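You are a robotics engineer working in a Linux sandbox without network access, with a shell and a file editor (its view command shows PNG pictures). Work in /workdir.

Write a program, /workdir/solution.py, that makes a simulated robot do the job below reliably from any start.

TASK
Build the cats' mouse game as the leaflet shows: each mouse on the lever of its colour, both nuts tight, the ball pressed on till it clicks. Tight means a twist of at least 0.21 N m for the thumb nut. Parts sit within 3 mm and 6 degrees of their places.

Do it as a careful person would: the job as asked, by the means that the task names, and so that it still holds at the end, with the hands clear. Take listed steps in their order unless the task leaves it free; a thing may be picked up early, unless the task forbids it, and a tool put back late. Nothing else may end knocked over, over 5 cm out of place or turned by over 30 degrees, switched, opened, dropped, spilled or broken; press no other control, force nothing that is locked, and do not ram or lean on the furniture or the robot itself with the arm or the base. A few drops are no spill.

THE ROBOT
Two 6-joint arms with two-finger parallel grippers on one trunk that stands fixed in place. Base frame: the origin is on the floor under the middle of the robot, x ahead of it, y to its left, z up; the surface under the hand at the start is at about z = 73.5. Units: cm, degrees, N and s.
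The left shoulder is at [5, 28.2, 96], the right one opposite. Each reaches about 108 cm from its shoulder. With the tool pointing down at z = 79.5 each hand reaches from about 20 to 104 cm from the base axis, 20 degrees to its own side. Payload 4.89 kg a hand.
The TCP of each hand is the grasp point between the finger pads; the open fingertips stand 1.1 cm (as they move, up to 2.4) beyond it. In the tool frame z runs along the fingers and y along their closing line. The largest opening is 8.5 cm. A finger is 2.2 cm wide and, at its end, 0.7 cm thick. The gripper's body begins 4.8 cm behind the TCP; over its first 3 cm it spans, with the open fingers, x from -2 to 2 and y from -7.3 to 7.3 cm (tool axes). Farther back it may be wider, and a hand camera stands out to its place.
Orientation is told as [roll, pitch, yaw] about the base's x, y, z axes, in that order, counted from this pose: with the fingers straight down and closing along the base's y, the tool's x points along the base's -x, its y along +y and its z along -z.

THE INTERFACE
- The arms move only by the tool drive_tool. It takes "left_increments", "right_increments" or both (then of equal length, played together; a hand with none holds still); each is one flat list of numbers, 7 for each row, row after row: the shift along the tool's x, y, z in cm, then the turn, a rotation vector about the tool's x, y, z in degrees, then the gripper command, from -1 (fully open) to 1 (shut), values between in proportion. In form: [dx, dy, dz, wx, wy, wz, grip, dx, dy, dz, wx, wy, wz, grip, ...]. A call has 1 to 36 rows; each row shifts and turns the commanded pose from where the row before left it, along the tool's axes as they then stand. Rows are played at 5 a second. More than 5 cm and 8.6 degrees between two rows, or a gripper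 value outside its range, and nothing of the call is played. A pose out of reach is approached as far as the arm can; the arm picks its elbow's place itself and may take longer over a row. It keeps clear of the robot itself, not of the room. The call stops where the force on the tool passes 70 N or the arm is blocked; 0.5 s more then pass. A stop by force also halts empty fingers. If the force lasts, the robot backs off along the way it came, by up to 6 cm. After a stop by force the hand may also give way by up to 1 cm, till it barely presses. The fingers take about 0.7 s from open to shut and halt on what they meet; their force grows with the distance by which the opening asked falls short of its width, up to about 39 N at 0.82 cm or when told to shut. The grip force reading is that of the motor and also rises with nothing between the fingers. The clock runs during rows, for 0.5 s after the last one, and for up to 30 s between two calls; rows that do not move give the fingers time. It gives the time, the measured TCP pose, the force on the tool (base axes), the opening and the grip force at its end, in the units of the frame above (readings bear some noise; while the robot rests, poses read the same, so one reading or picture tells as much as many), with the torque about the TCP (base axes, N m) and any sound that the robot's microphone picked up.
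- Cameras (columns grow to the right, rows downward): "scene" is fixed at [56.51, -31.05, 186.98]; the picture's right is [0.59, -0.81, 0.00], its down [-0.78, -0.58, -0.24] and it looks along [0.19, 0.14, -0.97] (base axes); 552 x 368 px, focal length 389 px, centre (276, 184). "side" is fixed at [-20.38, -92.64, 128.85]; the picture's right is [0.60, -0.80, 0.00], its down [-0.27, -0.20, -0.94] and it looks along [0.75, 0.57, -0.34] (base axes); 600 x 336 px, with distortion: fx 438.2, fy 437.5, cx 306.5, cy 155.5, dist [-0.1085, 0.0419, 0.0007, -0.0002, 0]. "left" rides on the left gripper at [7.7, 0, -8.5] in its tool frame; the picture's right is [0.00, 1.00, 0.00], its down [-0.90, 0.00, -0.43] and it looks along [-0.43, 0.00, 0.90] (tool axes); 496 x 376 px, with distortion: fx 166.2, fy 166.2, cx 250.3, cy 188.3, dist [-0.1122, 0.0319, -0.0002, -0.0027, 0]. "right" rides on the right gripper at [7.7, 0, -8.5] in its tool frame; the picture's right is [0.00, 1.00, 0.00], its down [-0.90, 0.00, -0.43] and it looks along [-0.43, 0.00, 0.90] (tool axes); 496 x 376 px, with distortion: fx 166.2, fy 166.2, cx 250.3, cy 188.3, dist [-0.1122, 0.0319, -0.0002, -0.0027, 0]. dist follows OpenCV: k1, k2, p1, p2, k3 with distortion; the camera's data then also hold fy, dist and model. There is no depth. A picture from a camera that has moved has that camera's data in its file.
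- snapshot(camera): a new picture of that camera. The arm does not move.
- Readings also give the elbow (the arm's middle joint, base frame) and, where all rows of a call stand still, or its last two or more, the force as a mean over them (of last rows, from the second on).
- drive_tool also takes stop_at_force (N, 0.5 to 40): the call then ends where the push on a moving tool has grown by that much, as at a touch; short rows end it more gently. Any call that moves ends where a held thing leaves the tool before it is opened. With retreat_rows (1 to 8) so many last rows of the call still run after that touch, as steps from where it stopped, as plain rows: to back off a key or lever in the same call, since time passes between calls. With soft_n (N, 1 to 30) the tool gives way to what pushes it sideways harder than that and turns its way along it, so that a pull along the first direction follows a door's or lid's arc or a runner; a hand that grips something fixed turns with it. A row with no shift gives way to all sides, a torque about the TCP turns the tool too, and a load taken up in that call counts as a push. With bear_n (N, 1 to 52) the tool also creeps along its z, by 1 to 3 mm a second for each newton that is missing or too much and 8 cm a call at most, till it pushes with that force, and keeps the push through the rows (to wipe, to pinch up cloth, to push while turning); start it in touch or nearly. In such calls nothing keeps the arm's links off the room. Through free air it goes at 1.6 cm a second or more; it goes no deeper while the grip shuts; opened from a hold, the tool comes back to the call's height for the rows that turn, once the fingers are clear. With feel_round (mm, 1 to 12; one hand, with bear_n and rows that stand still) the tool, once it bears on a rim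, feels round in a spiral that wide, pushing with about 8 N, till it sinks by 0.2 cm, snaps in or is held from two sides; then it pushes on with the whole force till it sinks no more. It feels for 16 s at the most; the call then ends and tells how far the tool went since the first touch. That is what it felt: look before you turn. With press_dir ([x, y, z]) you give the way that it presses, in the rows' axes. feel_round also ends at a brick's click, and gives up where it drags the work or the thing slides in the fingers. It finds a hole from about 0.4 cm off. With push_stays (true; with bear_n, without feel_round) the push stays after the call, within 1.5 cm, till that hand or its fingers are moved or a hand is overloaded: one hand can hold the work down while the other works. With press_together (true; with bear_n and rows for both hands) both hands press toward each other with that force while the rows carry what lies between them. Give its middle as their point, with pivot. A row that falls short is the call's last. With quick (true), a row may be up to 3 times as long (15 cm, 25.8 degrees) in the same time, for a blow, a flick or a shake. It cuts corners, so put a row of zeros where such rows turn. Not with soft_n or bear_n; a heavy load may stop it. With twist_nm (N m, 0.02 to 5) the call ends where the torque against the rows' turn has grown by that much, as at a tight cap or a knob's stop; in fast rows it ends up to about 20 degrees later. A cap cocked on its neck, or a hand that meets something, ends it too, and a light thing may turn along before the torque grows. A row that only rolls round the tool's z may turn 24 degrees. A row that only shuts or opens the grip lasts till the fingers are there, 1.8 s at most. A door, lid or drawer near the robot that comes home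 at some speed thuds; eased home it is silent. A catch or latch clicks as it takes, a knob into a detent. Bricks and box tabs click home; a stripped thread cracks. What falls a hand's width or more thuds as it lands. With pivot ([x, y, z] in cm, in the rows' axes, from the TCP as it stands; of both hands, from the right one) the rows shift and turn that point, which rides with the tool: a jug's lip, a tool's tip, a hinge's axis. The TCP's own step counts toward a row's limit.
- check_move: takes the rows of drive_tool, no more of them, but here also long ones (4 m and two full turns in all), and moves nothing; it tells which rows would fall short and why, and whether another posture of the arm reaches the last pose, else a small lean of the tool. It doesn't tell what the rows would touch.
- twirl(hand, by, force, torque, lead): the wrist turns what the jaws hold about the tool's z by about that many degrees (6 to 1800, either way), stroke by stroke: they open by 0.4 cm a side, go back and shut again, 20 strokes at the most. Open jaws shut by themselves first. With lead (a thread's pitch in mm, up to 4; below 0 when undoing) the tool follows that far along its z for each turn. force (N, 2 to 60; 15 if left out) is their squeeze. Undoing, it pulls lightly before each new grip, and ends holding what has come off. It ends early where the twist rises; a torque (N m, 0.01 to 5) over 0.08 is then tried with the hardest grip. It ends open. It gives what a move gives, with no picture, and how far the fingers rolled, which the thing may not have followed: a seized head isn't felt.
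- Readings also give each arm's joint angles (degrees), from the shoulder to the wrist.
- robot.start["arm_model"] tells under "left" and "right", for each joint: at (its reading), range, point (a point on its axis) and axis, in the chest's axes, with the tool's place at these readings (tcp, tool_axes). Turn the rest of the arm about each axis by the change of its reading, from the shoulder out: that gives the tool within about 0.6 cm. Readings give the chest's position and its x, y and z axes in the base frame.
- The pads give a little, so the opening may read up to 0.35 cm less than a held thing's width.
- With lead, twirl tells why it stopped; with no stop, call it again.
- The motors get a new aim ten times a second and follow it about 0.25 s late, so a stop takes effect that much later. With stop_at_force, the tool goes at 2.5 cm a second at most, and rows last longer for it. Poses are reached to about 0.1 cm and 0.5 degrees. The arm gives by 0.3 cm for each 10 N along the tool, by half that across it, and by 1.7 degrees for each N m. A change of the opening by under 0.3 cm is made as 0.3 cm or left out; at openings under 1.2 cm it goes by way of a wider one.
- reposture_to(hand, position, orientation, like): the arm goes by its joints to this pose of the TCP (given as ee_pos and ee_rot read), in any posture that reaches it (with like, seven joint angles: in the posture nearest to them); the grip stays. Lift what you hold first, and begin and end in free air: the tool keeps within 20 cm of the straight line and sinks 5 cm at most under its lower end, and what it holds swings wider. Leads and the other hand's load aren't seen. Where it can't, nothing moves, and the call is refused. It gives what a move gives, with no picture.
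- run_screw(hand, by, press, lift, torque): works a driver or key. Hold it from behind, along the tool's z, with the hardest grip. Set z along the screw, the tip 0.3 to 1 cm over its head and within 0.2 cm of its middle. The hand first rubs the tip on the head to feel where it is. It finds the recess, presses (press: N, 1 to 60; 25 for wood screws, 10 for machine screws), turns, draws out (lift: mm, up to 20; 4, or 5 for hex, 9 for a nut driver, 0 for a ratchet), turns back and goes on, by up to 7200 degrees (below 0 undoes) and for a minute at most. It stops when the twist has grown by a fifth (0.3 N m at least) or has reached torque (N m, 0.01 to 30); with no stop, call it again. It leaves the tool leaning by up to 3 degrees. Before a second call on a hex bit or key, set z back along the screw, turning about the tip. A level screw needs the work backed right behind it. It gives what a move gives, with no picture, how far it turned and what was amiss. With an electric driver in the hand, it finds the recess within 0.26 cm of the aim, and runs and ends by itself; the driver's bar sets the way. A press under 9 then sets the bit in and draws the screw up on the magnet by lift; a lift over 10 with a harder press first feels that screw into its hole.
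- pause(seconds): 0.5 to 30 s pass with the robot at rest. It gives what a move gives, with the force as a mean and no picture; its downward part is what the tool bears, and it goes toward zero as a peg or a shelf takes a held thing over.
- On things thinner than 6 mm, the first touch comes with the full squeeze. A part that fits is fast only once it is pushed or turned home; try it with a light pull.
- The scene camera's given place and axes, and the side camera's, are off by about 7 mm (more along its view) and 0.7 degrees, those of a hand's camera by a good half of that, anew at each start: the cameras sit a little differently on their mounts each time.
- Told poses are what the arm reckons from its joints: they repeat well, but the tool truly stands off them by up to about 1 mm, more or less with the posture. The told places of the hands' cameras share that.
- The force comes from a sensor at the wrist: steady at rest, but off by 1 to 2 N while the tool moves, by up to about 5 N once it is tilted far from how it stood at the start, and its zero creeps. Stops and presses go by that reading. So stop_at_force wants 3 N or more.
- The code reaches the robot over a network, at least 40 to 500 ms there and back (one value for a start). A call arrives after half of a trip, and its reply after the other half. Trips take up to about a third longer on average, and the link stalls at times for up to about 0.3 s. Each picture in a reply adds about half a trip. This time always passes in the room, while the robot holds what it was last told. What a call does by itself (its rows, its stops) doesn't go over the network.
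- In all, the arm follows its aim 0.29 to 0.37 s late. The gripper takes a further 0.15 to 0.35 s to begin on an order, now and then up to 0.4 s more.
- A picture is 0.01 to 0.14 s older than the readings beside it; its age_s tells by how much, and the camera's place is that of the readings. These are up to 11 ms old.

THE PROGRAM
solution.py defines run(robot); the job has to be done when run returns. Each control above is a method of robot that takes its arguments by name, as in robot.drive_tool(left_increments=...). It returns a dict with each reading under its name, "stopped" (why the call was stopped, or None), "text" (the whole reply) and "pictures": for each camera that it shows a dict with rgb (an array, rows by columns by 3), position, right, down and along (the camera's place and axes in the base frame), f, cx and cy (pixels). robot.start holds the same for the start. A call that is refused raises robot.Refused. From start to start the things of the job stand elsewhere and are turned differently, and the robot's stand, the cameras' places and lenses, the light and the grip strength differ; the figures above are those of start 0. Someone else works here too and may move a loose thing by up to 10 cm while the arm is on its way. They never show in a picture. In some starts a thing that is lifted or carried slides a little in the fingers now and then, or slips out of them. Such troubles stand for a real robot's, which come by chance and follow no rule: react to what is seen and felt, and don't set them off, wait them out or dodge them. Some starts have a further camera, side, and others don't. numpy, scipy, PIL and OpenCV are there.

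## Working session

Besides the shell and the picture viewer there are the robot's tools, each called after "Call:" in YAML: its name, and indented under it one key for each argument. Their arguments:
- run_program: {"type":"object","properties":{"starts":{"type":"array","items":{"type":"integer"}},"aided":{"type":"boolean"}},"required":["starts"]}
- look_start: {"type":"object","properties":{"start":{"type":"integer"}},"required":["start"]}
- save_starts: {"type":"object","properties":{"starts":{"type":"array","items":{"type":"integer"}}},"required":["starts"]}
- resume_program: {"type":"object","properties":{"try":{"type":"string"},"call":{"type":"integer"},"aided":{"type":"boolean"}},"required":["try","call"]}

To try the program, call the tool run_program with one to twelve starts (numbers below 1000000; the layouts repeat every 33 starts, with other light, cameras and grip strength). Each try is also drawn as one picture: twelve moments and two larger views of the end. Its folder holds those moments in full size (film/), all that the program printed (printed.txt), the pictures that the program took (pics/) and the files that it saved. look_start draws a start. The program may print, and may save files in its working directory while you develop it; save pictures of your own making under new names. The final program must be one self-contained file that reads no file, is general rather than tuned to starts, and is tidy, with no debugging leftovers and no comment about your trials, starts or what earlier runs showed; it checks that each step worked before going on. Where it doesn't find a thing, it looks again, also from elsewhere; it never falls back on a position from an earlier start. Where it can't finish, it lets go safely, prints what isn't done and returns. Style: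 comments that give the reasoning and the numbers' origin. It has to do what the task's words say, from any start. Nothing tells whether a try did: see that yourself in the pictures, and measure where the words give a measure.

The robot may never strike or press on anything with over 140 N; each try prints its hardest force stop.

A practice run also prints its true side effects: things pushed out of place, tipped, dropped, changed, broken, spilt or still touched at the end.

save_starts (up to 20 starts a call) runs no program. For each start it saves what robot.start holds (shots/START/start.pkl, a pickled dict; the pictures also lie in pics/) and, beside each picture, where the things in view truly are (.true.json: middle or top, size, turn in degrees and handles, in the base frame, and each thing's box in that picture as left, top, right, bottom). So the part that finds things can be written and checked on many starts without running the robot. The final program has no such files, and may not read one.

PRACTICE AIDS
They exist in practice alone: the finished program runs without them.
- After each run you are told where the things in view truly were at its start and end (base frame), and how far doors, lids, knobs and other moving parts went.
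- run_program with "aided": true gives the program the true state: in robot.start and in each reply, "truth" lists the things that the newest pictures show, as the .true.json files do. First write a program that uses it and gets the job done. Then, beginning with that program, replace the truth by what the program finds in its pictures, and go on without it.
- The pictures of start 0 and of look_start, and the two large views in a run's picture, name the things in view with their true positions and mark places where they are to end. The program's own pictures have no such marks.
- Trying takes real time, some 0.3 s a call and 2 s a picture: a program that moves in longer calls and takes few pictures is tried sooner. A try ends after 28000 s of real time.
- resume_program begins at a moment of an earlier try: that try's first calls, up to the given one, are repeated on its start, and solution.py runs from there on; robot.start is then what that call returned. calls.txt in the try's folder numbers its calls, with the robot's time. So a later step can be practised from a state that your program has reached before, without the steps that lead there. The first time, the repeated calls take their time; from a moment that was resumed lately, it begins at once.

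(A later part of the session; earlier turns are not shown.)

```bash
cd /workdir && ls -la . src exp && cat src/10_geometry.py src/20_parts.py
```

```text
.:
total 244
drwxr-xr-x 10 agent agent  4096 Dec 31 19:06 .
drwxr-xr-x 22 root  root   4096 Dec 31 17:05 ..
drwxr-xr-x  2 agent agent  4096 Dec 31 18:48 __pycache__
-rw-r--r--  1 agent agent   130 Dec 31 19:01 all6.sh
-rw-r--r--  1 agent agent  2329 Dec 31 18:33 ba.py
-rwxr-xr-x  1 agent agent    48 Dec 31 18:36 build.sh
-rw-r--r--  1 agent agent 56057 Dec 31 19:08 core.py
-rw-r--r--  1 agent agent   771 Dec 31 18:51 data.py
-rw-r--r--  1 agent agent  6243 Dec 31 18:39 dims.py
drwxr-xr-x  2 agent agent  4096 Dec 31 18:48 exp
-rwxr-xr-x  1 agent agent   176 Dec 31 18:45 exp.sh
-rw-r--r--  1 agent agent   929 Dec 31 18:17 geo.py
-rw-r--r--  1 agent agent   319 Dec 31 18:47 h1.py
-rw-r--r--  1 agent agent  1323 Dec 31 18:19 kin.py
-rw-r--r--  1 agent agent  1991 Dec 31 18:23 leaf.py
-rw-r--r--  1 agent agent   838 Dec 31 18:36 m1.py
-rw-r--r--  1 agent agent  1978 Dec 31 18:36 m2.py
-rw-r--r--  1 agent agent  1763 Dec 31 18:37 m3.py
-rw-r--r--  1 agent agent  1337 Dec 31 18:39 m4.py
-rw-r--r--  1 agent agent  1905 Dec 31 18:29 mini.py
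-rw-r--r--  1 agent agent  1582 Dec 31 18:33 ortho.py
drwxr-xr-x  2 agent agent  4096 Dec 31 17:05 pics
drwxr-xr-x 20 agent agent  4096 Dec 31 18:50 runs
-rw-r--r--  1 agent agent  1153 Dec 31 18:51 s1.py
-rw-r--r--  1 agent agent  1846 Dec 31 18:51 s2.py
-rw-r--r--  1 agent agent  1035 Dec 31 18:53 s3.py
-rw-r--r--  1 agent agent   881 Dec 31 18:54 s4.py
-rw-r--r--  1 agent agent   793 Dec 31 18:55 s5.py
-rw-r--r--  1 agent agent  1506 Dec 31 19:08 s6.py
-rw-r--r--  1 agent agent   693 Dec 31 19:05 s7.py
-rw-r--r--  1 agent agent   701 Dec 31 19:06 s8.py
-rw-r--r--  1 agent agent   833 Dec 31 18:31 sheet.py
drwxr-xr-x 35 agent agent  4096 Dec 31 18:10 shots
-rw-r--r--  1 agent agent 29079 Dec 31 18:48 solution.py
drwxr-xr-x  2 agent agent  4096 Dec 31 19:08 src
drwxr-xr-x  3 agent agent  4096 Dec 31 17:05 start0
-rw-r--r--  1 agent agent   539 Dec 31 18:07 things.py
drwxr-xr-x  2 agent agent  4096 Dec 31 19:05 tmp
-rw-r--r--  1 agent agent   246 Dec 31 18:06 up.py

exp:
total 16
drwxr-xr-x  2 agent agent 4096 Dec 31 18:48 .
drwxr-xr-x 10 agent agent 4096 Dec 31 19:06 ..
-rw-r--r--  1 agent agent  743 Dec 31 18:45 hand.py
-rw-r--r--  1 agent agent  579 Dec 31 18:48 survey.py

src:
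total 80
drwxr-xr-x  2 agent agent  4096 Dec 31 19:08 .
drwxr-xr-x 10 agent agent  4096 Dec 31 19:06 ..
-rw-r--r--  1 agent agent  6750 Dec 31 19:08 10_geometry.py
-rw-r--r--  1 agent agent  8375 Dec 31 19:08 20_parts.py
-rw-r--r--  1 agent agent 13091 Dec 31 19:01 30_vision.py
-rw-r--r--  1 agent agent  6253 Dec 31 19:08 40_find.py
-rw-r--r--  1 agent agent  8152 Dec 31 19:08 45_scene.py
-rw-r--r--  1 agent agent  4889 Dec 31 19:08 50_arm.py
-rw-r--r--  1 agent agent  8547 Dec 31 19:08 60_plan.py
from collections import namedtuple
from functools import lru_cache

import cv2
import numpy as np
from scipy.ndimage import gaussian_filter1d
from scipy.spatial import ConvexHull
from scipy.spatial.transform import Rotation

# ----------------------------------------------------------------------------------------------
# Geometry. Lengths are cm, angles degrees, poses 4 x 4 matrices in the robot's base frame.
# ----------------------------------------------------------------------------------------------

X, Y, Z = np.eye(3)


def unit(v):
    v = np.asarray(v, float)
    return v / (np.linalg.norm(v, axis=-1, keepdims=True) + 1e-12)


def turn(axis, degrees):
    return Rotation.from_rotvec(unit(axis) * np.radians(degrees)).as_matrix()


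def pose(at=(0, 0, 0), rot=None):
    T = np.eye(4)
    T[:3, 3] = at
    if rot is not None:
        T[:3, :3] = rot
    return T


def inv(T):
    return pose(-T[:3, :3].T @ T[:3, 3], T[:3, :3].T)


def apply(T, points):
    return np.asarray(points, float) @ T[:3, :3].T + T[:3, 3]


def shifted(T, by):
    return pose(T[:3, 3] + by, T[:3, :3])


def rotvec(R):
    return Rotation.from_matrix(R).as_rotvec(degrees=True)


def turned(T, vector, about):
    """T after a turn (rotation vector in base axes) about a point."""
    R = Rotation.from_rotvec(vector, degrees=True).as_matrix()
    return pose(about + R @ (T[:3, 3] - about), R @ T[:3, :3])


def apart(A, B):
    """Distance and angle between two poses."""
    return np.linalg.norm(A[:3, 3] - B[:3, 3]), np.linalg.norm(rotvec(A[:3, :3].T @ B[:3, :3]))


def between(A, B, share):
    rot = Rotation.from_rotvec(rotvec(A[:3, :3].T @ B[:3, :3]) * share, degrees=True)
    return pose(A[:3, 3] + share * (B[:3, 3] - A[:3, 3]), A[:3, :3] @ rot.as_matrix())


def angle(a, b):
    return np.degrees(np.arccos(np.clip(unit(a) @ unit(b), -1, 1)))


def heading(T):
    return np.degrees(np.arctan2(T[1, 0], T[0, 0]))


def wrap(degrees, period=360):
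    return (degrees + period / 2) % period - period / 2


def swing(a, b):
    """The shortest turn that takes direction a to b."""
    axis = np.cross(a, b)
    return turn(axis if np.linalg.norm(axis) > 1e-9 else np.cross(a, (0.6, 0.8, 0.1)), angle(a, b))


def ring(count):
    a = (np.arange(count) + 0.5) * 2 * np.pi / count
    return np.c_[np.cos(a), np.sin(a), np.zeros(count)]


def spaced(low, high, step):
    count = max(1, int(round((high - low) / step + 1e-3)))
    return low + (np.arange(count) + 0.5) * (high - low) / count


class Shape:
    """A rigid body made of convex solids, with the points that a picture of it is matched by.

    edges: rows of point, tangent, normals of the two faces that meet there, weight, own colour?
    skin:  rows of point, normal, weight, own colour?; on round faces, where outlines may fall
    """

    STEP = 0.25

    def __init__(self):
        self.edges, self.skin = np.zeros((0, 14)), np.zeros((0, 8))
        self.solids, self.corners, self.holes, self.cloud = [], [], [], np.zeros((0, 3))

    def _edge(self, points, tangents, first, second, weight, own):
        n = len(points)
        columns = [np.broadcast_to(c, (n, 3)) for c in (points, tangents, first, second)]
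        self.edges = np.r_[self.edges, np.c_[(*columns, np.full(n, weight), np.full(n, own))]]

    def solid(self, corners):
        """A convex solid that hides and obstructs, given by its corners."""
        corners = np.asarray(corners, float)
        planes = np.unique(np.round(ConvexHull(corners).equations, 5) + 0.0, axis=0)
        middle = (corners.max(0) + corners.min(0)) / 2
        self.corners.append(corners)
        self.solids.append((planes, middle, np.linalg.norm(corners - middle, axis=1).max()))
        return self

    def box(self, x, y, z, weight=1.0, own=True, foot=1.0):
        """foot weighs the lower edges, which may lie in a contact shadow or be no edges at all."""
        span, axes = np.array([x, y, z], float), np.eye(3)
        for k in range(3):
            a, b = (k + 1) % 3, (k + 2) % 3
            along = spaced(*span[k], self.STEP)[:, None] * axes[k]
            for i in (0, 1):
                for j in (0, 1):
                    low = (a == 2 and i == 0) or (b == 2 and j == 0)
                    self._edge(along + span[a, i] * axes[a] + span[b, j] * axes[b], axes[k],
                               (2 * i - 1) * axes[a], (2 * j - 1) * axes[b],
                               weight * (foot if low else 1), own)
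        ticks = [np.linspace(*s, int(np.ceil((s[1] - s[0]) / 0.6)) + 1) for s in span]
        grid = np.stack(np.meshgrid(*ticks), -1).reshape(-1, 3)
        self.cloud = np.r_[self.cloud, grid[np.isclose(grid[..., None], span).any((1, 2))]]
        return self.solid([(i, j, k) for i in x for j in y for k in z])

    def lathe(self, profile, place=np.eye(4), weight=1.0, own=True, foot=1.0):
        """A convex body of revolution about the z of place; profile: (radius, z) from below."""
        profile = np.array(profile, float)
        R, around = place[:3, :3], ring(64)
        outline = np.r_[[[0, profile[0, 1]]], profile, [[0, profile[-1, 1]]]]
        normals = unit(np.diff(outline, axis=0)[:, ::-1] * (1, -1))
        for k, (r, z) in enumerate(profile):
            if r > 0.15 and normals[k] @ normals[k + 1] < 0.8:
                out = ring(int(round(2 * np.pi * r / self.STEP)))
                faces = [(n[0] * out + n[1] * Z) @ R.T for n in normals[k:k + 2]]
                self._edge(apply(place, r * out + z * Z), np.cross(Z, out) @ R.T, *faces,
                           weight * (foot if k == 0 else 1), own)
        for a, b, n in zip(profile, profile[1:], normals[1:]):
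            length = np.linalg.norm(b - a)
            for s in spaced(0, 1, self.STEP / length):
                r, z = a + s * (b - a)
                rows = np.c_[apply(place, r * around + z * Z), (n[0] * around + n[1] * Z) @ R.T,
                             np.full(64, weight), np.full(64, own)]
                self.skin = np.r_[self.skin, rows]
        for a, b in zip(outline, outline[1:]):
            for s in np.linspace(0, 1, int(np.linalg.norm(b - a) / 0.6) + 2)[1:]:
                r, z = a + s * (b - a)
                self.cloud = np.r_[self.cloud, apply(place, r * ring(int(r * 9) + 5) + z * Z)]
        return self.solid(apply(place, np.vstack([r * ring(12) + z * Z for r, z in profile])))

    def hole(self, at, radius, side=1, weight=1.0):
        """The rim of an upright hole in a face that looks up (side 1) or down (-1)."""
        out = ring(int(round(2 * np.pi * radius / self.STEP * 1.5)))
        self._edge(at + radius * out, np.cross(Z, out), side * Z, side * Z, weight, False)
        self.holes.append((np.array(at, float), radius, side))
        return self
# ----------------------------------------------------------------------------------------------
# The hand and the parts, as measured in close-up pictures. Edges are bevelled, so the sizes that
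# match the pictures are some 0.04 cm under the round figures.
# ----------------------------------------------------------------------------------------------


def finger_reach(opening):
    """How far the fingertips stand beyond the TCP: they swing on links, out as they close.
    Measured by touching the table at these openings."""
    return np.interp(opening, (0, 0.9, 2.1, 3.4, 5.1, 6.85, 7.7, 8.5),
                     (2.36, 2.38, 2.35, 2.26, 2.02, 1.64, 1.38, 1.06))


def gripper(opening):
    return _gripper(round(float(opening), 1))


@lru_cache(maxsize=None)
def _gripper(opening):
    """The hand in the tool frame. Its first two solids are the fingers."""
    half, tip = opening / 2, finger_reach(opening)
    hand = Shape()
    finger = [(half, tip), (half + 0.72, tip), (half + 1.3, tip - 3.8), (half, tip - 3.8)]
    links = [(half + 0.2, tip - 3.8), (half + 1.3, tip - 3.5), (half + 3.0, tip - 4.2),
             (7.0, np.interp(opening, (0, 8.5), (-6.2, -8.8))), (4, -9), (0.6, -9), (0.6, -5.5)]
    for section, width in (finger, 1.1), (links, 1.95):
        for s in (-1, 1):
            hand.solid([(x, s * y, z) for x in (-width, width) for y, z in section])
    hand.solid([(x, y, z) for x in (-2, 2) for y in (-3.3, 3.3) for z in (-4.8, -9)])  # palm
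    return hand


# What lies behind the camera's view: the gripper's body, its plug box, the camera on its stalk.
HAND_BACK = Shape().solid(np.vstack([3.9 * ring(10) + z * Z for z in (-8.7, -20)]))
HAND_BACK.solid([(x, y, z) for x in (-5.7, -3) for y in (-1.3, 1.3) for z in (-8, -12)])
HAND_BACK.solid([(x, y, z) for y in (-1.6, 1.6) for x, z in [
    (6.6, -8.6), (9.3, -7.9), (10.3, -10.7), (7.6, -11.6), (3.5, -12.3), (3.5, -11)]])

# Places on the base: x points away from the paws, y from the post to the red lever, and the
# origin is under the middle of the plate.
PLATE = 1.2  # its thickness
MIDDLE = 4.5  # y of the middle of the four lanes
LANES = {"red": 12.0, "yellow": 7.0, "green": 2.0, "blue": -3.0}  # the leaflet's order
AXLE_X, STUD_X, WALL_X = -3.0, 4.5, 8.6
ENDS = (MIDDLE + 11.3, MIDDLE - 11.3)  # y of the keeper's pegs and of the studs
POST = (-2.0, -14.0)


def base_shape():
    base = Shape().box((-9.95, 9.95), (-17.96, 17.96), (0, PLATE), foot=0.3)
    bearings = [(-1.37, 1.37), (3.63, 6.37), (-6.37, -3.63), (8.64, 12.47), (-12.47, -8.64)]
    for span in np.add(bearings, MIDDLE):
        for cheek in (-1.2, -0.43), (0.43, 1.2):
            base.box(np.add(cheek, AXLE_X), span, (PLATE, 4.52), foot=0)
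    for y, out in zip(ENDS, (1, -1)):
        base.lathe([(0.36, 4.4), (0.36, 6.0)], pose((AXLE_X, y, 0)), foot=0)
        base.lathe([(0.37, PLATE), (0.37, 9.12)], pose((STUD_X, y, 0)), foot=0)
        for x in (-1.8, 1.8):
            base.lathe([(0.25, PLATE), (0.25, 2.12)], pose((STUD_X + x, y, 0)), foot=0)
        base.box((7.72, 9.46), sorted((y + 1.3 * out, y + 1.8 * out)), (PLATE, 2.1), foot=0)
    base.box((5.4, 6.6), (MIDDLE - 9.5, MIDDLE + 9.5), (PLATE, 2.73), foot=0)  # the levers' rest
    base.box((7.15, 7.72), (MIDDLE - 9.5, MIDDLE + 9.5), (PLATE, 2.1), foot=0)
    base.box((9.46, 10.0), (MIDDLE - 13.1, MIDDLE + 13.1), (PLATE, 2.1), foot=0)
    base.lathe([(0.78, PLATE), (0.78, 17.3)], pose((*POST, 0)), foot=0)
    return base.lathe([(0.36, 17.3), (0.36, 18.7)], pose((*POST, 0)), foot=0)


def lever_shape():
    """The paw is at -x, the mouse's peg at +x."""
    lever = Shape().box((-8.05, 8.22), (-1, 1), (0, 1.03), foot=0.3)
    lever.lathe([(1.57, 1.03), (1.57, 1.53)], pose((-6.68, 0, 0)))
    lever.lathe([(0.36, 1.03), (0.36, 2.55)], pose((6.2, 0, 0)), own=False, foot=0)
    return lever.lathe([(0.27, -2.05), (0.27, 2.05)], pose((-1.3, 0, 0.65), turn(X, 90)), own=False)


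def slab(x, y, z, holes=()):
    """A box with its origin in the middle and through holes given as (x, y, radius)."""
    shape = Shape().box((-x / 2, x / 2), (-y / 2, y / 2), (-z / 2, z / 2), foot=0.3)
    for hx, hy, radius in holes:
        for side in (1, -1):
            shape.hole((hx, hy, side * z / 2), radius, side)
    return shape


def washer(radius, height, bore):
    shape = Shape().lathe([(radius, -height / 2), (radius, height / 2)], foot=0.3)
    return shape.hole((0, 0, height / 2), bore).hole((0, 0, -height / 2), bore, -1)


def mouse_shape():
    return Shape().lathe([(1.33, 0), (1.35, 1.2), (1.35, 2.2), (1.2, 2.8), (0.98, 3.4), (0.75, 3.9),
                          (0.45, 4.3), (0.2, 4.5)], foot=0.3).hole((0, 0, 0), 0.45, -1)


def ball_shape():
    """The origin is the ball's centre; the collar points to -z."""
    a = np.radians(np.linspace(-42, 90, 13))
    ball = Shape().lathe(1.99 * np.c_[np.cos(a), np.sin(a)], foot=0)
    return ball.lathe([(1.32, -2.84), (1.32, -1.4)], own=False).hole((0, 0, -2.84), 0.45, -1)


class Kind:
    """What all parts of one sort share.

    same:  the turns that leave it looking and fitting as before
    rests: the ways it can lie on a flat top, the way it is built in first: its turn, and the
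           height at which its outline is sharpest from above
    grips: point and direction of each line along which the fingers may close, and the width there
    depths: how far past that line the fingertips may go
    """

    def __init__(self, shape, same, rests, grips, depths, round_=False):
        self.shape, self.grips, self.depths, self.round = shape, grips, depths, round_
        self.middle = (shape.cloud.min(0) + shape.cloud.max(0)) / 2
        self.size = np.linalg.norm(shape.cloud, axis=1).max()
        self.same = np.array([pose(rot=R) for R in same])
        self.rests = [(pose((0, 0, -(shape.cloud @ R[2]).min()), R), level) for R, level in rests]


LEVEL = np.eye(3)
HALF_TURNS = [LEVEL, turn(X, 180), turn(Y, 180), turn(Z, 180)]
SPINS = [turn(Z, a) for a in range(0, 360, 15)]
FLIPS_AND_SPINS = SPINS + [R @ turn(X, 180) for R in SPINS]

THIN = (-0.2, 0, 0.15, 0.3, 0.4)  # a flat part leaves the fingertips little room over the table

KINDS = {
    "base": Kind(base_shape(), [LEVEL], [(LEVEL, PLATE)], [((AXLE_X, MIDDLE - 5, 3.5), Y, 2.75)],
                 (0.5, 1.0)),
    "lever": Kind(lever_shape(), [LEVEL], [(LEVEL, 1.1)], [((2.2, 0, 0.52), Y, 2.0)], THIN),
    "keeper": Kind(slab(2.36, 24.94, 1.16, [(0, y, 0.45) for y in (-11.3, 11.3)]), HALF_TURNS,
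                   [(LEVEL, 1.2)], [((0, 0, 0), X, 2.4)], THIN),
    "mouse": Kind(mouse_shape(), [LEVEL], [(LEVEL, 2.2), (turn(Y, 92), 1.5)],
                  [((0, 0, 1.5), R[1], 2.7) for R in SPINS[:12]], (0.3, 0.6, 1.0), round_=True),
    "block": Kind(slab(5.54, 2.38, 5.44, [(0, 0, 0.43), (-1.8, 0, 0.33), (1.8, 0, 0.33)]),
                  HALF_TURNS, [(LEVEL, 5.5), (turn(X, 90), 2.4), (turn(Y, 90), 5.6)],
                  [((0, 0, 0), X, 5.6), ((0, 0, 0), Y, 2.4)], (-0.6, -0.3, 0, 0.3)),
    "wall": Kind(slab(1.52, 24.88, 5.45), HALF_TURNS, [(LEVEL, 5.5), (turn(Y, 90), 1.6)],
                 [((0, 0, 1.5), X, 1.6)], (0, 0.5, 1.0)),
    "lid": Kind(slab(5.58, 25.58, 1.16, [(0, y, 1.81) for y in (-7.5, -2.5, 2.5, 7.5)]
                     + [(0, y, 0.42) for y in (-11.3, 11.3)]), HALF_TURNS,
                [(LEVEL, 1.2)], [((0, 0, 0), X, 5.6)], THIN),
    "nut": Kind(washer(1.36, 1.3, 0.38), FLIPS_AND_SPINS, [(LEVEL, 1.3)], [((0, 0, 0), Y, 2.8)],
                THIN, round_=True),
    "drum": Kind(washer(2.55, 3.93, 0.84), FLIPS_AND_SPINS, [(LEVEL, 4.0), (turn(Y, 90), 3.0)],
                 [((0, 0, 0), Y, 5.2)], (0.4, 0.8, 1.2), round_=True),
    # Lying, the ball leans on its collar's rim: 2.84 cos 75 + 1.32 sin 75 is its radius.
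    "ball": Kind(ball_shape(), SPINS, [(LEVEL, 3.0), (turn(Y, 75), 2.2)], [((0, 0, 0), Y, 4.0)],
                 (0.8, 1.1, 1.4), round_=True),
}

# Colours as ln(red / green), ln(green / blue) and ln(brightness), less those of the wood around.
COLOURS = {
    "red": (0.7, -0.14, -0.4), "yellow": (0.04, 0.52, 0.05), "green": (-0.68, 0.28, -0.35),
    "blue": (-0.5, -0.66, -0.35), "teal": (-0.68, -0.23, -0.3), "beige": (-0.01, 0.09, 0.06),
    "white": (-0.12, -0.16, 0.45), "brown": (0.12, 0.0, -0.56), "cheese": (-0.01, 0.37, 0.19),
    "brass": (0.08, 0.4, -0.35), "pink": (0.25, -0.3, 0.1), "beech": (0.04, 0.04, 0.07),
}
```

```bash
cd /workdir && cat src/30_vision.py src/40_find.py
```

```text
# ----------------------------------------------------------------------------------------------
# Vision: shapes are laid on the edges in the hand cameras' pictures.
# ----------------------------------------------------------------------------------------------

# The camera in the tool frame, as the robot tells it (mean of its readings).
MOUNT = pose((7.674, 0, -8.425), turn(Y, -25.48) @ turn(Z, 90))


class Camera:
    """A hand's camera. It sits about 4 mm and 0.4 degrees off the told mount; error holds that."""

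    def __init__(self):
        self.error, self.woods = np.zeros(6), []

    @property
    def mount(self):
        return MOUNT @ pose(self.error[:3], Rotation.from_rotvec(self.error[3:], True).as_matrix())


class View:
    """One picture of a hand camera, with the tool's pose and opening at that time."""

    def __init__(self, picture, camera, opening):
        self.camera, self.opening = camera, opening
        axes = np.array([picture["right"], picture["down"], picture["along"]], float).T
        told = pose(picture["position"], Rotation.from_matrix(axes).as_matrix())
        self.tool = told @ inv(MOUNT)
        self.error = np.zeros(6)  # the arm's own error at this pose
        self.focal = np.array([picture["f"], picture.get("fy", picture["f"])])
        self.centre = np.array([picture["cx"], picture["cy"]])
        self.dist = np.array(picture.get("dist", np.zeros(5)), float)
        self.rgb = np.asarray(picture["rgb"])
        self.size = np.array(self.rgb.shape[1::-1])
        # Brightness and two colour differences. Colour counts for more: shadows have none.
        mix = np.array([[0.33, 0.33, 0.33], [1.1, -1.1, 0], [0.4, 0.4, -0.8]], np.float32)
        self.tones = cv2.transform(self.rgb.astype(np.float32), mix)
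        self.clear = np.ones(self.rgb.shape[:2], np.float32)  # where the hand is not in the way
        for corners in gripper(opening).corners:
            hull = cv2.convexHull(self.pixels(apply(inv(MOUNT), corners)).astype(np.int32))
            cv2.fillConvexPoly(self.clear, hull, 0)
        self.clear = cv2.erode(self.clear, np.ones((9, 9)), borderValue=0)
        # Most of the work area is bare wood: it tells the exposure and the camera's colour cast.
        logs = cv2.transform(np.log(self.rgb.astype(np.float32) + 8),
                             np.array([[1, -1, 0], [0, 1, -1], [1 / 3] * 3], np.float32))
        spots = self.project(np.mgrid[66:101, -55:56, 74:75].reshape(3, -1).T)
        wood = np.median(sample(logs, spots[sample(self.clear, spots) > 0.5]), axis=0)
        camera.woods.append(wood)
        self.colours = logs - np.r_[np.median(camera.woods, axis=0)[:2], wood[2]].astype(np.float32)

    @property
    def true_tool(self):
        return shifted(turned(self.tool, self.error[3:], self.tool[:3, 3]), self.error[:3])

    @property
    def eye(self):
        return self.true_tool @ self.camera.mount

    def pixels(self, local):
        """Pixels of points given in the camera's frame."""
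        k1, k2, p1, p2, k3 = self.dist
        flat = np.clip(local[..., :2] / np.maximum(local[..., 2:], 0.5), -3, 3)
        x, y = flat[..., 0], flat[..., 1]
        r2 = x * x + y * y
        gain = 1 + r2 * (k1 + r2 * (k2 + r2 * k3))
        bent = np.stack([x * gain + 2 * p1 * x * y + p2 * (r2 + 2 * x * x),
                         y * gain + p1 * (r2 + 2 * y * y) + 2 * p2 * x * y], -1)
        return bent * self.focal + self.centre

    def project(self, points):
        return self.pixels(apply(inv(self.eye), points))

    def rays(self, pixels):
        K = np.array([[self.focal[0], 0, self.centre[0]], [0, self.focal[1], self.centre[1]],
                      [0, 0, 1]])
        flat = cv2.undistortPointsIter(np.reshape(pixels, (-1, 1, 2)).astype(float), K, self.dist,
                                       None, None, (3, 30, 1e-6)).reshape(-1, 2)
        return unit(np.c_[flat, np.ones(len(flat))]) @ self.eye[:3, :3].T

    def inside(self, pixels, margin=4):
        return np.all((pixels > margin) & (pixels < self.size - 1 - margin), axis=-1)


def sample(image, pixels):
    flat = np.asarray(pixels, np.float32).reshape(-1, 2)
    rows = np.pad(flat, ((0, -len(flat) % 256), (0, 0))).reshape(-1, 256, 2)
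    if not len(rows):
        return np.zeros(pixels.shape[:-1] + image.shape[2:], np.float32)
    values = cv2.remap(image, rows, None, cv2.INTER_LINEAR, borderMode=cv2.BORDER_REPLICATE)
    return values.reshape(-1, *image.shape[2:])[:len(flat)].reshape(
        pixels.shape[:-1] + image.shape[2:])


def hidden(points, eye, shape, T, grow):
    """Which points the shape at pose T, grown by so much, hides from the eye."""
    points, eye = apply(inv(T), points), apply(inv(T), eye)
    sight = eye - points
    length = np.maximum(np.sum(sight * sight, 1), 1e-9)
    result = np.zeros(len(points), bool)
    for planes, middle, radius in shape.solids:
        nearest = np.clip(np.sum((middle - points) * sight, 1) / length, 0, 1)
        miss = points + nearest[:, None] * sight - middle
        k = np.flatnonzero((np.sum(miss * miss, 1) < (radius + max(grow, 0)) ** 2) & ~result)
        if len(k):
            height = points[k] @ planes[:, :3].T + planes[:, 3] - grow
            rate = sight[k] @ planes[:, :3].T + 1e-12
            cut = -height / rate
            enter = np.maximum(np.where(rate < 0, cut, 0).max(1), 0)
            result[k] = enter < np.minimum(np.where(rate > 0, cut, 1).min(1), 1)
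    return result


class Body:
    """A shape at a pose: in the base frame, or in the tool frame while `held`.

    slack is how far off the pose may be: along x, y, z (cm), then about them (degrees).
    """

    def __init__(self, shape, T, slack=(1, 1, 1, 10, 10, 10), held=False):
        self.shape, self.T, self.slack, self.held = shape, T, np.array(slack, float), held
        self.support, self.seen, self.doubt = 0.0, 0, self.slack

    def pose_in(self, view):
        return view.true_tool @ self.T if self.held else self.T


def outline(body, view, others):
    """The body's edge points that the view can see: rows of point and tangent (in the body's
    frame), weight, and 1 or -1 where the body's colour ends on the tangent's one or other side."""
    T = body.pose_in(view)
    eye = view.eye[:3, 3]
    own_eye = apply(inv(T), eye)
    edges, skin = body.shape.edges, body.shape.skin
    sight = unit(own_eye - edges[:, :3])
    first, second = np.sum(edges[:, 6:9] * sight, 1), np.sum(edges[:, 9:12] * sight, 1)
    outward = np.sign(np.sum(np.cross(edges[:, 3:6], sight) * (edges[:, 6:9] + edges[:, 9:12]), 1))
    rim = np.minimum(first, second) < 0
    rows = np.c_[edges[:, :6], edges[:, 12], outward * rim * edges[:, 13]]
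    # A face seen almost edge on merges with its neighbour, so its inner edge is left out.
    rows = rows[(np.maximum(first, second) > 0.02) & (rim | (np.minimum(first, second) > 0.12))
                & (edges[:, 12] > 0) & (np.abs(np.sum(edges[:, 3:6] * sight, 1)) < 0.96)]
    sight = unit(own_eye - skin[:, :3])
    grazing = (np.abs(np.sum(skin[:, 3:6] * sight, 1)) < 0.05) & (skin[:, 6] > 0)
    skin, sight = skin[grazing], sight[grazing]
    rows = np.r_[rows, np.c_[skin[:, :3], unit(np.cross(sight, skin[:, 3:6])), skin[:, 6:8]]]
    points = apply(T, rows[:, :3])
    local = apply(inv(view.eye), points)
    keep = view.inside(view.pixels(local)) & (local[:, 2] > 2)
    rows, points = rows[keep], points[keep]
    covers = [(body.shape, T, -0.04), (gripper(view.opening), view.true_tool, 0.1)]
    covers += [(o.shape, o.pose_in(view), 0.05) for o in others if o is not body]
    for cover in covers:
        keep = ~hidden(points, eye, *cover)
        rows, points = rows[keep], points[keep]
    return rows


class Trace:
    """The edges that one view shows along the normals of one body's outline."""

    def __init__(self, body, view, rows, reach):
        self.body, self.view, self.rows = body, view, rows
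        T = body.pose_in(view)
        points, tangents = apply(T, rows[:, :3]), rows[:, 3:6] @ T[:3, :3].T
        self.pixels = view.project(points)
        along = (view.project(points + 0.01 * tangents) - self.pixels) * 100
        # Points closer together than two pixels tell the same thing twice.
        self.weight = rows[:, 6] * np.minimum(np.linalg.norm(along, axis=1) * Shape.STEP / 2, 1)
        along = unit(along)
        self.normal = np.c_[-along[:, 1], along[:, 0]]
        offsets = np.arange(-reach - 1, reach + 1.01, 0.5)
        line = self.pixels[:, None] + offsets[:, None] * self.normal[:, None]
        profile = sum(sample(view.tones, line + s * along[:, None]) for s in (-1.2, 0, 1.2)) / 3
        slope = np.linalg.norm(profile[:, 3:] - profile[:, :-3], axis=2) / 1.5
        left, mid, right = slope[:, :-2], slope[:, 1:-1], slope[:, 2:]
        peaks = np.where((mid > left) & (mid >= right), mid, 0)
        best = np.argsort(-peaks, axis=1)[:, :4]
        left, mid, right, peak = (np.take_along_axis(a, best, 1) for a in (left, mid, right, peaks))
        fine = 0.5 * (left - right) / np.minimum(left - 2 * mid + right, -1e-6)
        self.offsets = offsets[best] + 1.25 + 0.5 * np.clip(fine, -1, 1)
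        # Grain alone gives slopes of 1 to 2 levels a pixel. Of two edges the stronger is likelier.
        self.strength = peak ** 4 / (peak ** 4 + 2.5 ** 4) * np.sqrt(peak / (peak[:, :1] + 1e-6))

    def residuals(self, blur):
        """How far each point is from its edge (px), its weight, and the derivative by the point."""
        points = apply(self.body.pose_in(self.view), self.rows[:, :3])
        moved = self.view.project(points[:, None] + np.r_[np.zeros((1, 3)), np.eye(3) * 1e-3])
        across = np.sum((moved - self.pixels[:, None]) * self.normal[:, None], 2)
        gaps = self.offsets - across[:, :1]
        likely = self.strength * np.exp(-0.5 * (gaps / blur) ** 2)
        total = likely.sum(1) + 1e-12
        self.match = likely.max(1)
        return (np.sum(likely * gaps, 1) / total, self.weight * total / (total + 0.15), points,
                (across[:, 1:] - across[:, :1]) * 1e3)


# How far a told pose may be off from picture to picture, and a camera from its told mount.
ARM_SLACK = np.array([0.03, 0.03, 0.03, 0.06, 0.06, 0.06])
MOUNT_SLACK = np.array([0.35, 0.35, 0.7, 0.4, 0.4, 0.4])


def fit(bodies, views, others=(), blurs=(3, 1.5, 0.8), cameras=()):
    """Lays the bodies on the views' edges by robust least squares, from coarse to fine.

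    `others` only hide things. The views' errors are fitted along, and those of `cameras`.
    Leaves in each body the share of its outline that met an edge and the doubt that remains.
    """
    unknowns = [*bodies, *views, *cameras]
    column = {id(u): np.arange(6) + 6 * k for k, u in enumerate(unknowns)}
    slack = np.concatenate([b.slack for b in bodies] + [ARM_SLACK] * len(views)
                           + [MOUNT_SLACK] * len(cameras))
    gone = np.concatenate([np.zeros(6 * len(bodies))] + [u.error for u in (*views, *cameras)])
    scene = [*bodies, *(o for o in others if not any(o is b for b in bodies))]

    def motion(points, slope, about, axes=np.eye(3)):
        return np.c_[slope @ axes, np.radians(np.cross(points - about, slope)) @ axes]

    for blur in blurs:
        traces = [Trace(b, v, outline(b, v, scene), np.ceil(2 * blur + 1))
                  for b in bodies for v in views]
        traces = [t for t in traces if len(t.rows) > 3]
        for _ in range(4):
            normal, pull = np.diag(slack ** -2.0), -gone / slack ** 2
            for trace in traces:
                body, view = trace.body, trace.view
                gap, weight, points, slope = trace.residuals(blur)
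                frame = view.true_tool[:3, :3] if body.held else np.eye(3)
                blocks = {id(body): motion(points, slope, body.pose_in(view)[:3, 3], frame)}
                if not body.held:
                    blocks[id(view)] = -motion(points, slope, view.true_tool[:3, 3])
                if id(view.camera) in column:
                    blocks[id(view.camera)] = -motion(points, slope, view.eye[:3, 3],
                                                      view.eye[:3, :3])
                k = np.concatenate([column[key] for key in blocks])
                J = np.hstack(list(blocks.values()))
                weighted = J.T * weight / max(blur, 0.8) ** 2
                normal[np.ix_(k, k)] += weighted @ J
                pull[k] += weighted @ gap
            step = np.linalg.solve(normal, pull)
            gone += step
            for body in bodies:
                s = step[column[id(body)]]
                body.T = shifted(turned(body.T, s[3:], body.T[:3, 3]), s[:3])
            for thing in (*views, *cameras):
                thing.error = gone[column[id(thing)]]
    doubt = np.sqrt(np.diag(np.linalg.inv(normal)))
    for body in bodies:
        own = [t for t in traces if t.body is body]
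        body.seen = sum(t.weight.sum() for t in own)
        body.support = sum(t.weight @ t.match for t in own) / max(body.seen, 1e-6)
        body.doubt = doubt[column[id(body)]]
    return traces
# ----------------------------------------------------------------------------------------------
# Finding things: a look from straight above proposes places, and the fit in space decides.
# ----------------------------------------------------------------------------------------------

CELL = 0.25  # of the pictures from above


def likeness(colours, name):
    """1 for the named colour, falling to 0. Strong colours fade and deepen with the light."""
    wanted = np.array(COLOURS[name], np.float32)
    strength = np.linalg.norm(wanted[:2])
    off, way = colours - wanted, wanted[:2] / strength
    along = (off[..., 0] * way[0] + off[..., 1] * way[1]) / (0.04 + 0.35 * strength)
    across = (off[..., 0] * way[1] - off[..., 1] * way[0]) / (0.05 + 0.17 * strength)
    return np.exp(-0.5 * (along ** 2 + across ** 2 + (off[..., 2] / (0.25 + 0.5 * strength)) ** 2))


def grain(image, faint):
    """The edges of an image as vectors of twice their angle, so that either sign counts alike;
    of length 1 where they are much steeper than `faint`."""
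    image = image.reshape(*image.shape[:2], -1)
    a, b = np.gradient(image, axis=(0, 1))
    aa, bb, ab = np.sum(a * a, 2), np.sum(b * b, 2), np.sum(a * b, 2)
    return np.dstack([aa - bb, 2 * ab]) / (aa + bb + faint ** 2)[..., None]


class Overhead:
    """Several views blended into one from above. Only what lies at the given height is sharp."""

    def __init__(self, views, low, high):
        self.views, self.low, self.layers = views, np.array(low, float), {}
        self.grid = np.moveaxis(np.mgrid[low[0]:high[0]:CELL, low[1]:high[1]:CELL, 0:1], 0, -1)[:, :, 0]

    def layer(self, height):
        height = round(height * 2.5) / 2.5
        if height not in self.layers:
            points = (self.grid + height * Z).astype(np.float32)
            total, weights = np.zeros(points.shape, np.float32), np.full(points.shape[:2], 1e-6)
            for view in self.views:
                eye = view.eye[:3, 3]
                near = slice(*np.searchsorted(points[0, :, 1], (eye[1] - 40, eye[1] + 40)))
                pixels = view.project(points[:, near])
                sight = np.linalg.norm(points[:, near] - eye, axis=2)
                weight = sample(view.clear, pixels) * view.inside(pixels) * (30 / sight) ** 6
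                total[:, near] += weight[..., None] * sample(view.colours, pixels)
                weights[:, near] += weight
            colours = (total / weights[..., None]).astype(np.float32)
            edges = grain(cv2.GaussianBlur(colours, (0, 0), 0.7) * np.float32((1.5, 1.5, 1)), 0.025)
            self.layers[height] = colours, cv2.GaussianBlur(edges, (0, 0), 0.8)
        return self.layers[height]


def stencil(shape, T):
    """A shape seen from above, around its origin: its area, the border outside that, its edges."""
    half = int(np.abs(apply(T, shape.cloud)[:, :2]).max() / CELL) + 7
    area = np.zeros((2 * half + 1,) * 2, np.uint8)

    def fill(points, value):
        corners = np.round((apply(T, points)[:, 1::-1] / CELL + half) * 16).astype(np.int32)
        cv2.fillConvexPoly(area, cv2.convexHull(corners), value, cv2.LINE_AA, 4)

    for corners in shape.corners:
        fill(corners, 255)
    for at, radius, side in shape.holes:
        if side * T[2, 2] > 0.9:
            fill(at + radius * ring(16), 0)
    area = cv2.GaussianBlur(area.astype(np.float32) / 255, (0, 0), 0.7)
    inner = area ** 3
    border = cv2.dilate(area, np.ones((7, 7))) * (1 - area) ** 3
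    edges = grain(area, 0.2)
    return inner / inner.sum(), border / border.sum(), edges / np.linalg.norm(edges, axis=2).sum()


def correlate(image, kernel):
    return cv2.filter2D(image, -1, kernel.astype(np.float32), borderType=cv2.BORDER_CONSTANT)


def proposals(kind, colour, overhead, floors):
    """Poses at which the view from above looks like such a part, the likeliest first."""
    found = []
    for number, (rest, level) in enumerate(kind.rests):
        turns = np.arange(0, 180 if len(kind.same) in (4, 48) else 360, 5 if kind.size > 5 else 15)
        best = np.zeros(overhead.grid.shape[:2] + (3,), np.float32)
        tints = [likeness(overhead.layer(floor + level)[0], colour) for floor in floors]
        for yaw in [0] if kind.round and number == 0 else turns:
            inner, border, edges = stencil(kind.shape, pose(rot=turn(Z, yaw)) @ rest)
            for floor, tint in zip(floors, tints):
                seen = overhead.layer(floor + level)[1]
                sharp = sum(correlate(seen[..., k], edges[..., k]) for k in (0, 1))
                score = np.maximum(sharp + 0.1, 0) * np.maximum(
                    correlate(tint, inner - 0.5 * border), 0)
                better = score > best[..., 0]
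                best[better, 0], best[better, 1], best[better, 2] = score[better], yaw, floor
        score = best[..., 0]
        for i, j in np.argwhere((score == cv2.dilate(score, np.ones((9, 9)))) & (score > 0.01)):
            _, yaw, floor = best[i, j]
            # The outlines of a lever and of the base hardly tell one end from the other.
            for flip in (0, 180) if kind.size > 5 and len(kind.same) == 1 else (0,):
                found.append((score[i, j],
                              pose(overhead.grid[i, j] + floor * Z, turn(Z, yaw + flip)) @ rest))
    return sorted(found, key=lambda entry: -entry[0])


def colour_share(body, colour, views, others):
    """How much of the body's visible bulk has the colour."""
    points = body.shape.cloud[::len(body.shape.cloud) // 150 + 1]
    points = points + 0.25 * unit(points.mean(0) - points)
    shares = []
    for view in views:
        spots, eye = apply(body.pose_in(view), points), view.eye[:3, 3]
        for other in others:
            spots = spots[~hidden(spots, eye, other.shape, other.pose_in(view), 0)]
        pixels = view.project(spots)
        shares += [*likeness(sample(view.colours, pixels[sample(view.clear, pixels) > 0.5]), colour)]
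    return np.mean(shares) if shares else 0.0


def best_views(views, point, count):
    """The nearest views that show the point."""
    showing = [v for v in views if sample(v.clear, v.project(point)) > 0.5]
    return sorted(showing, key=lambda v: np.linalg.norm(v.eye[:3, 3] - point))[:count]
```

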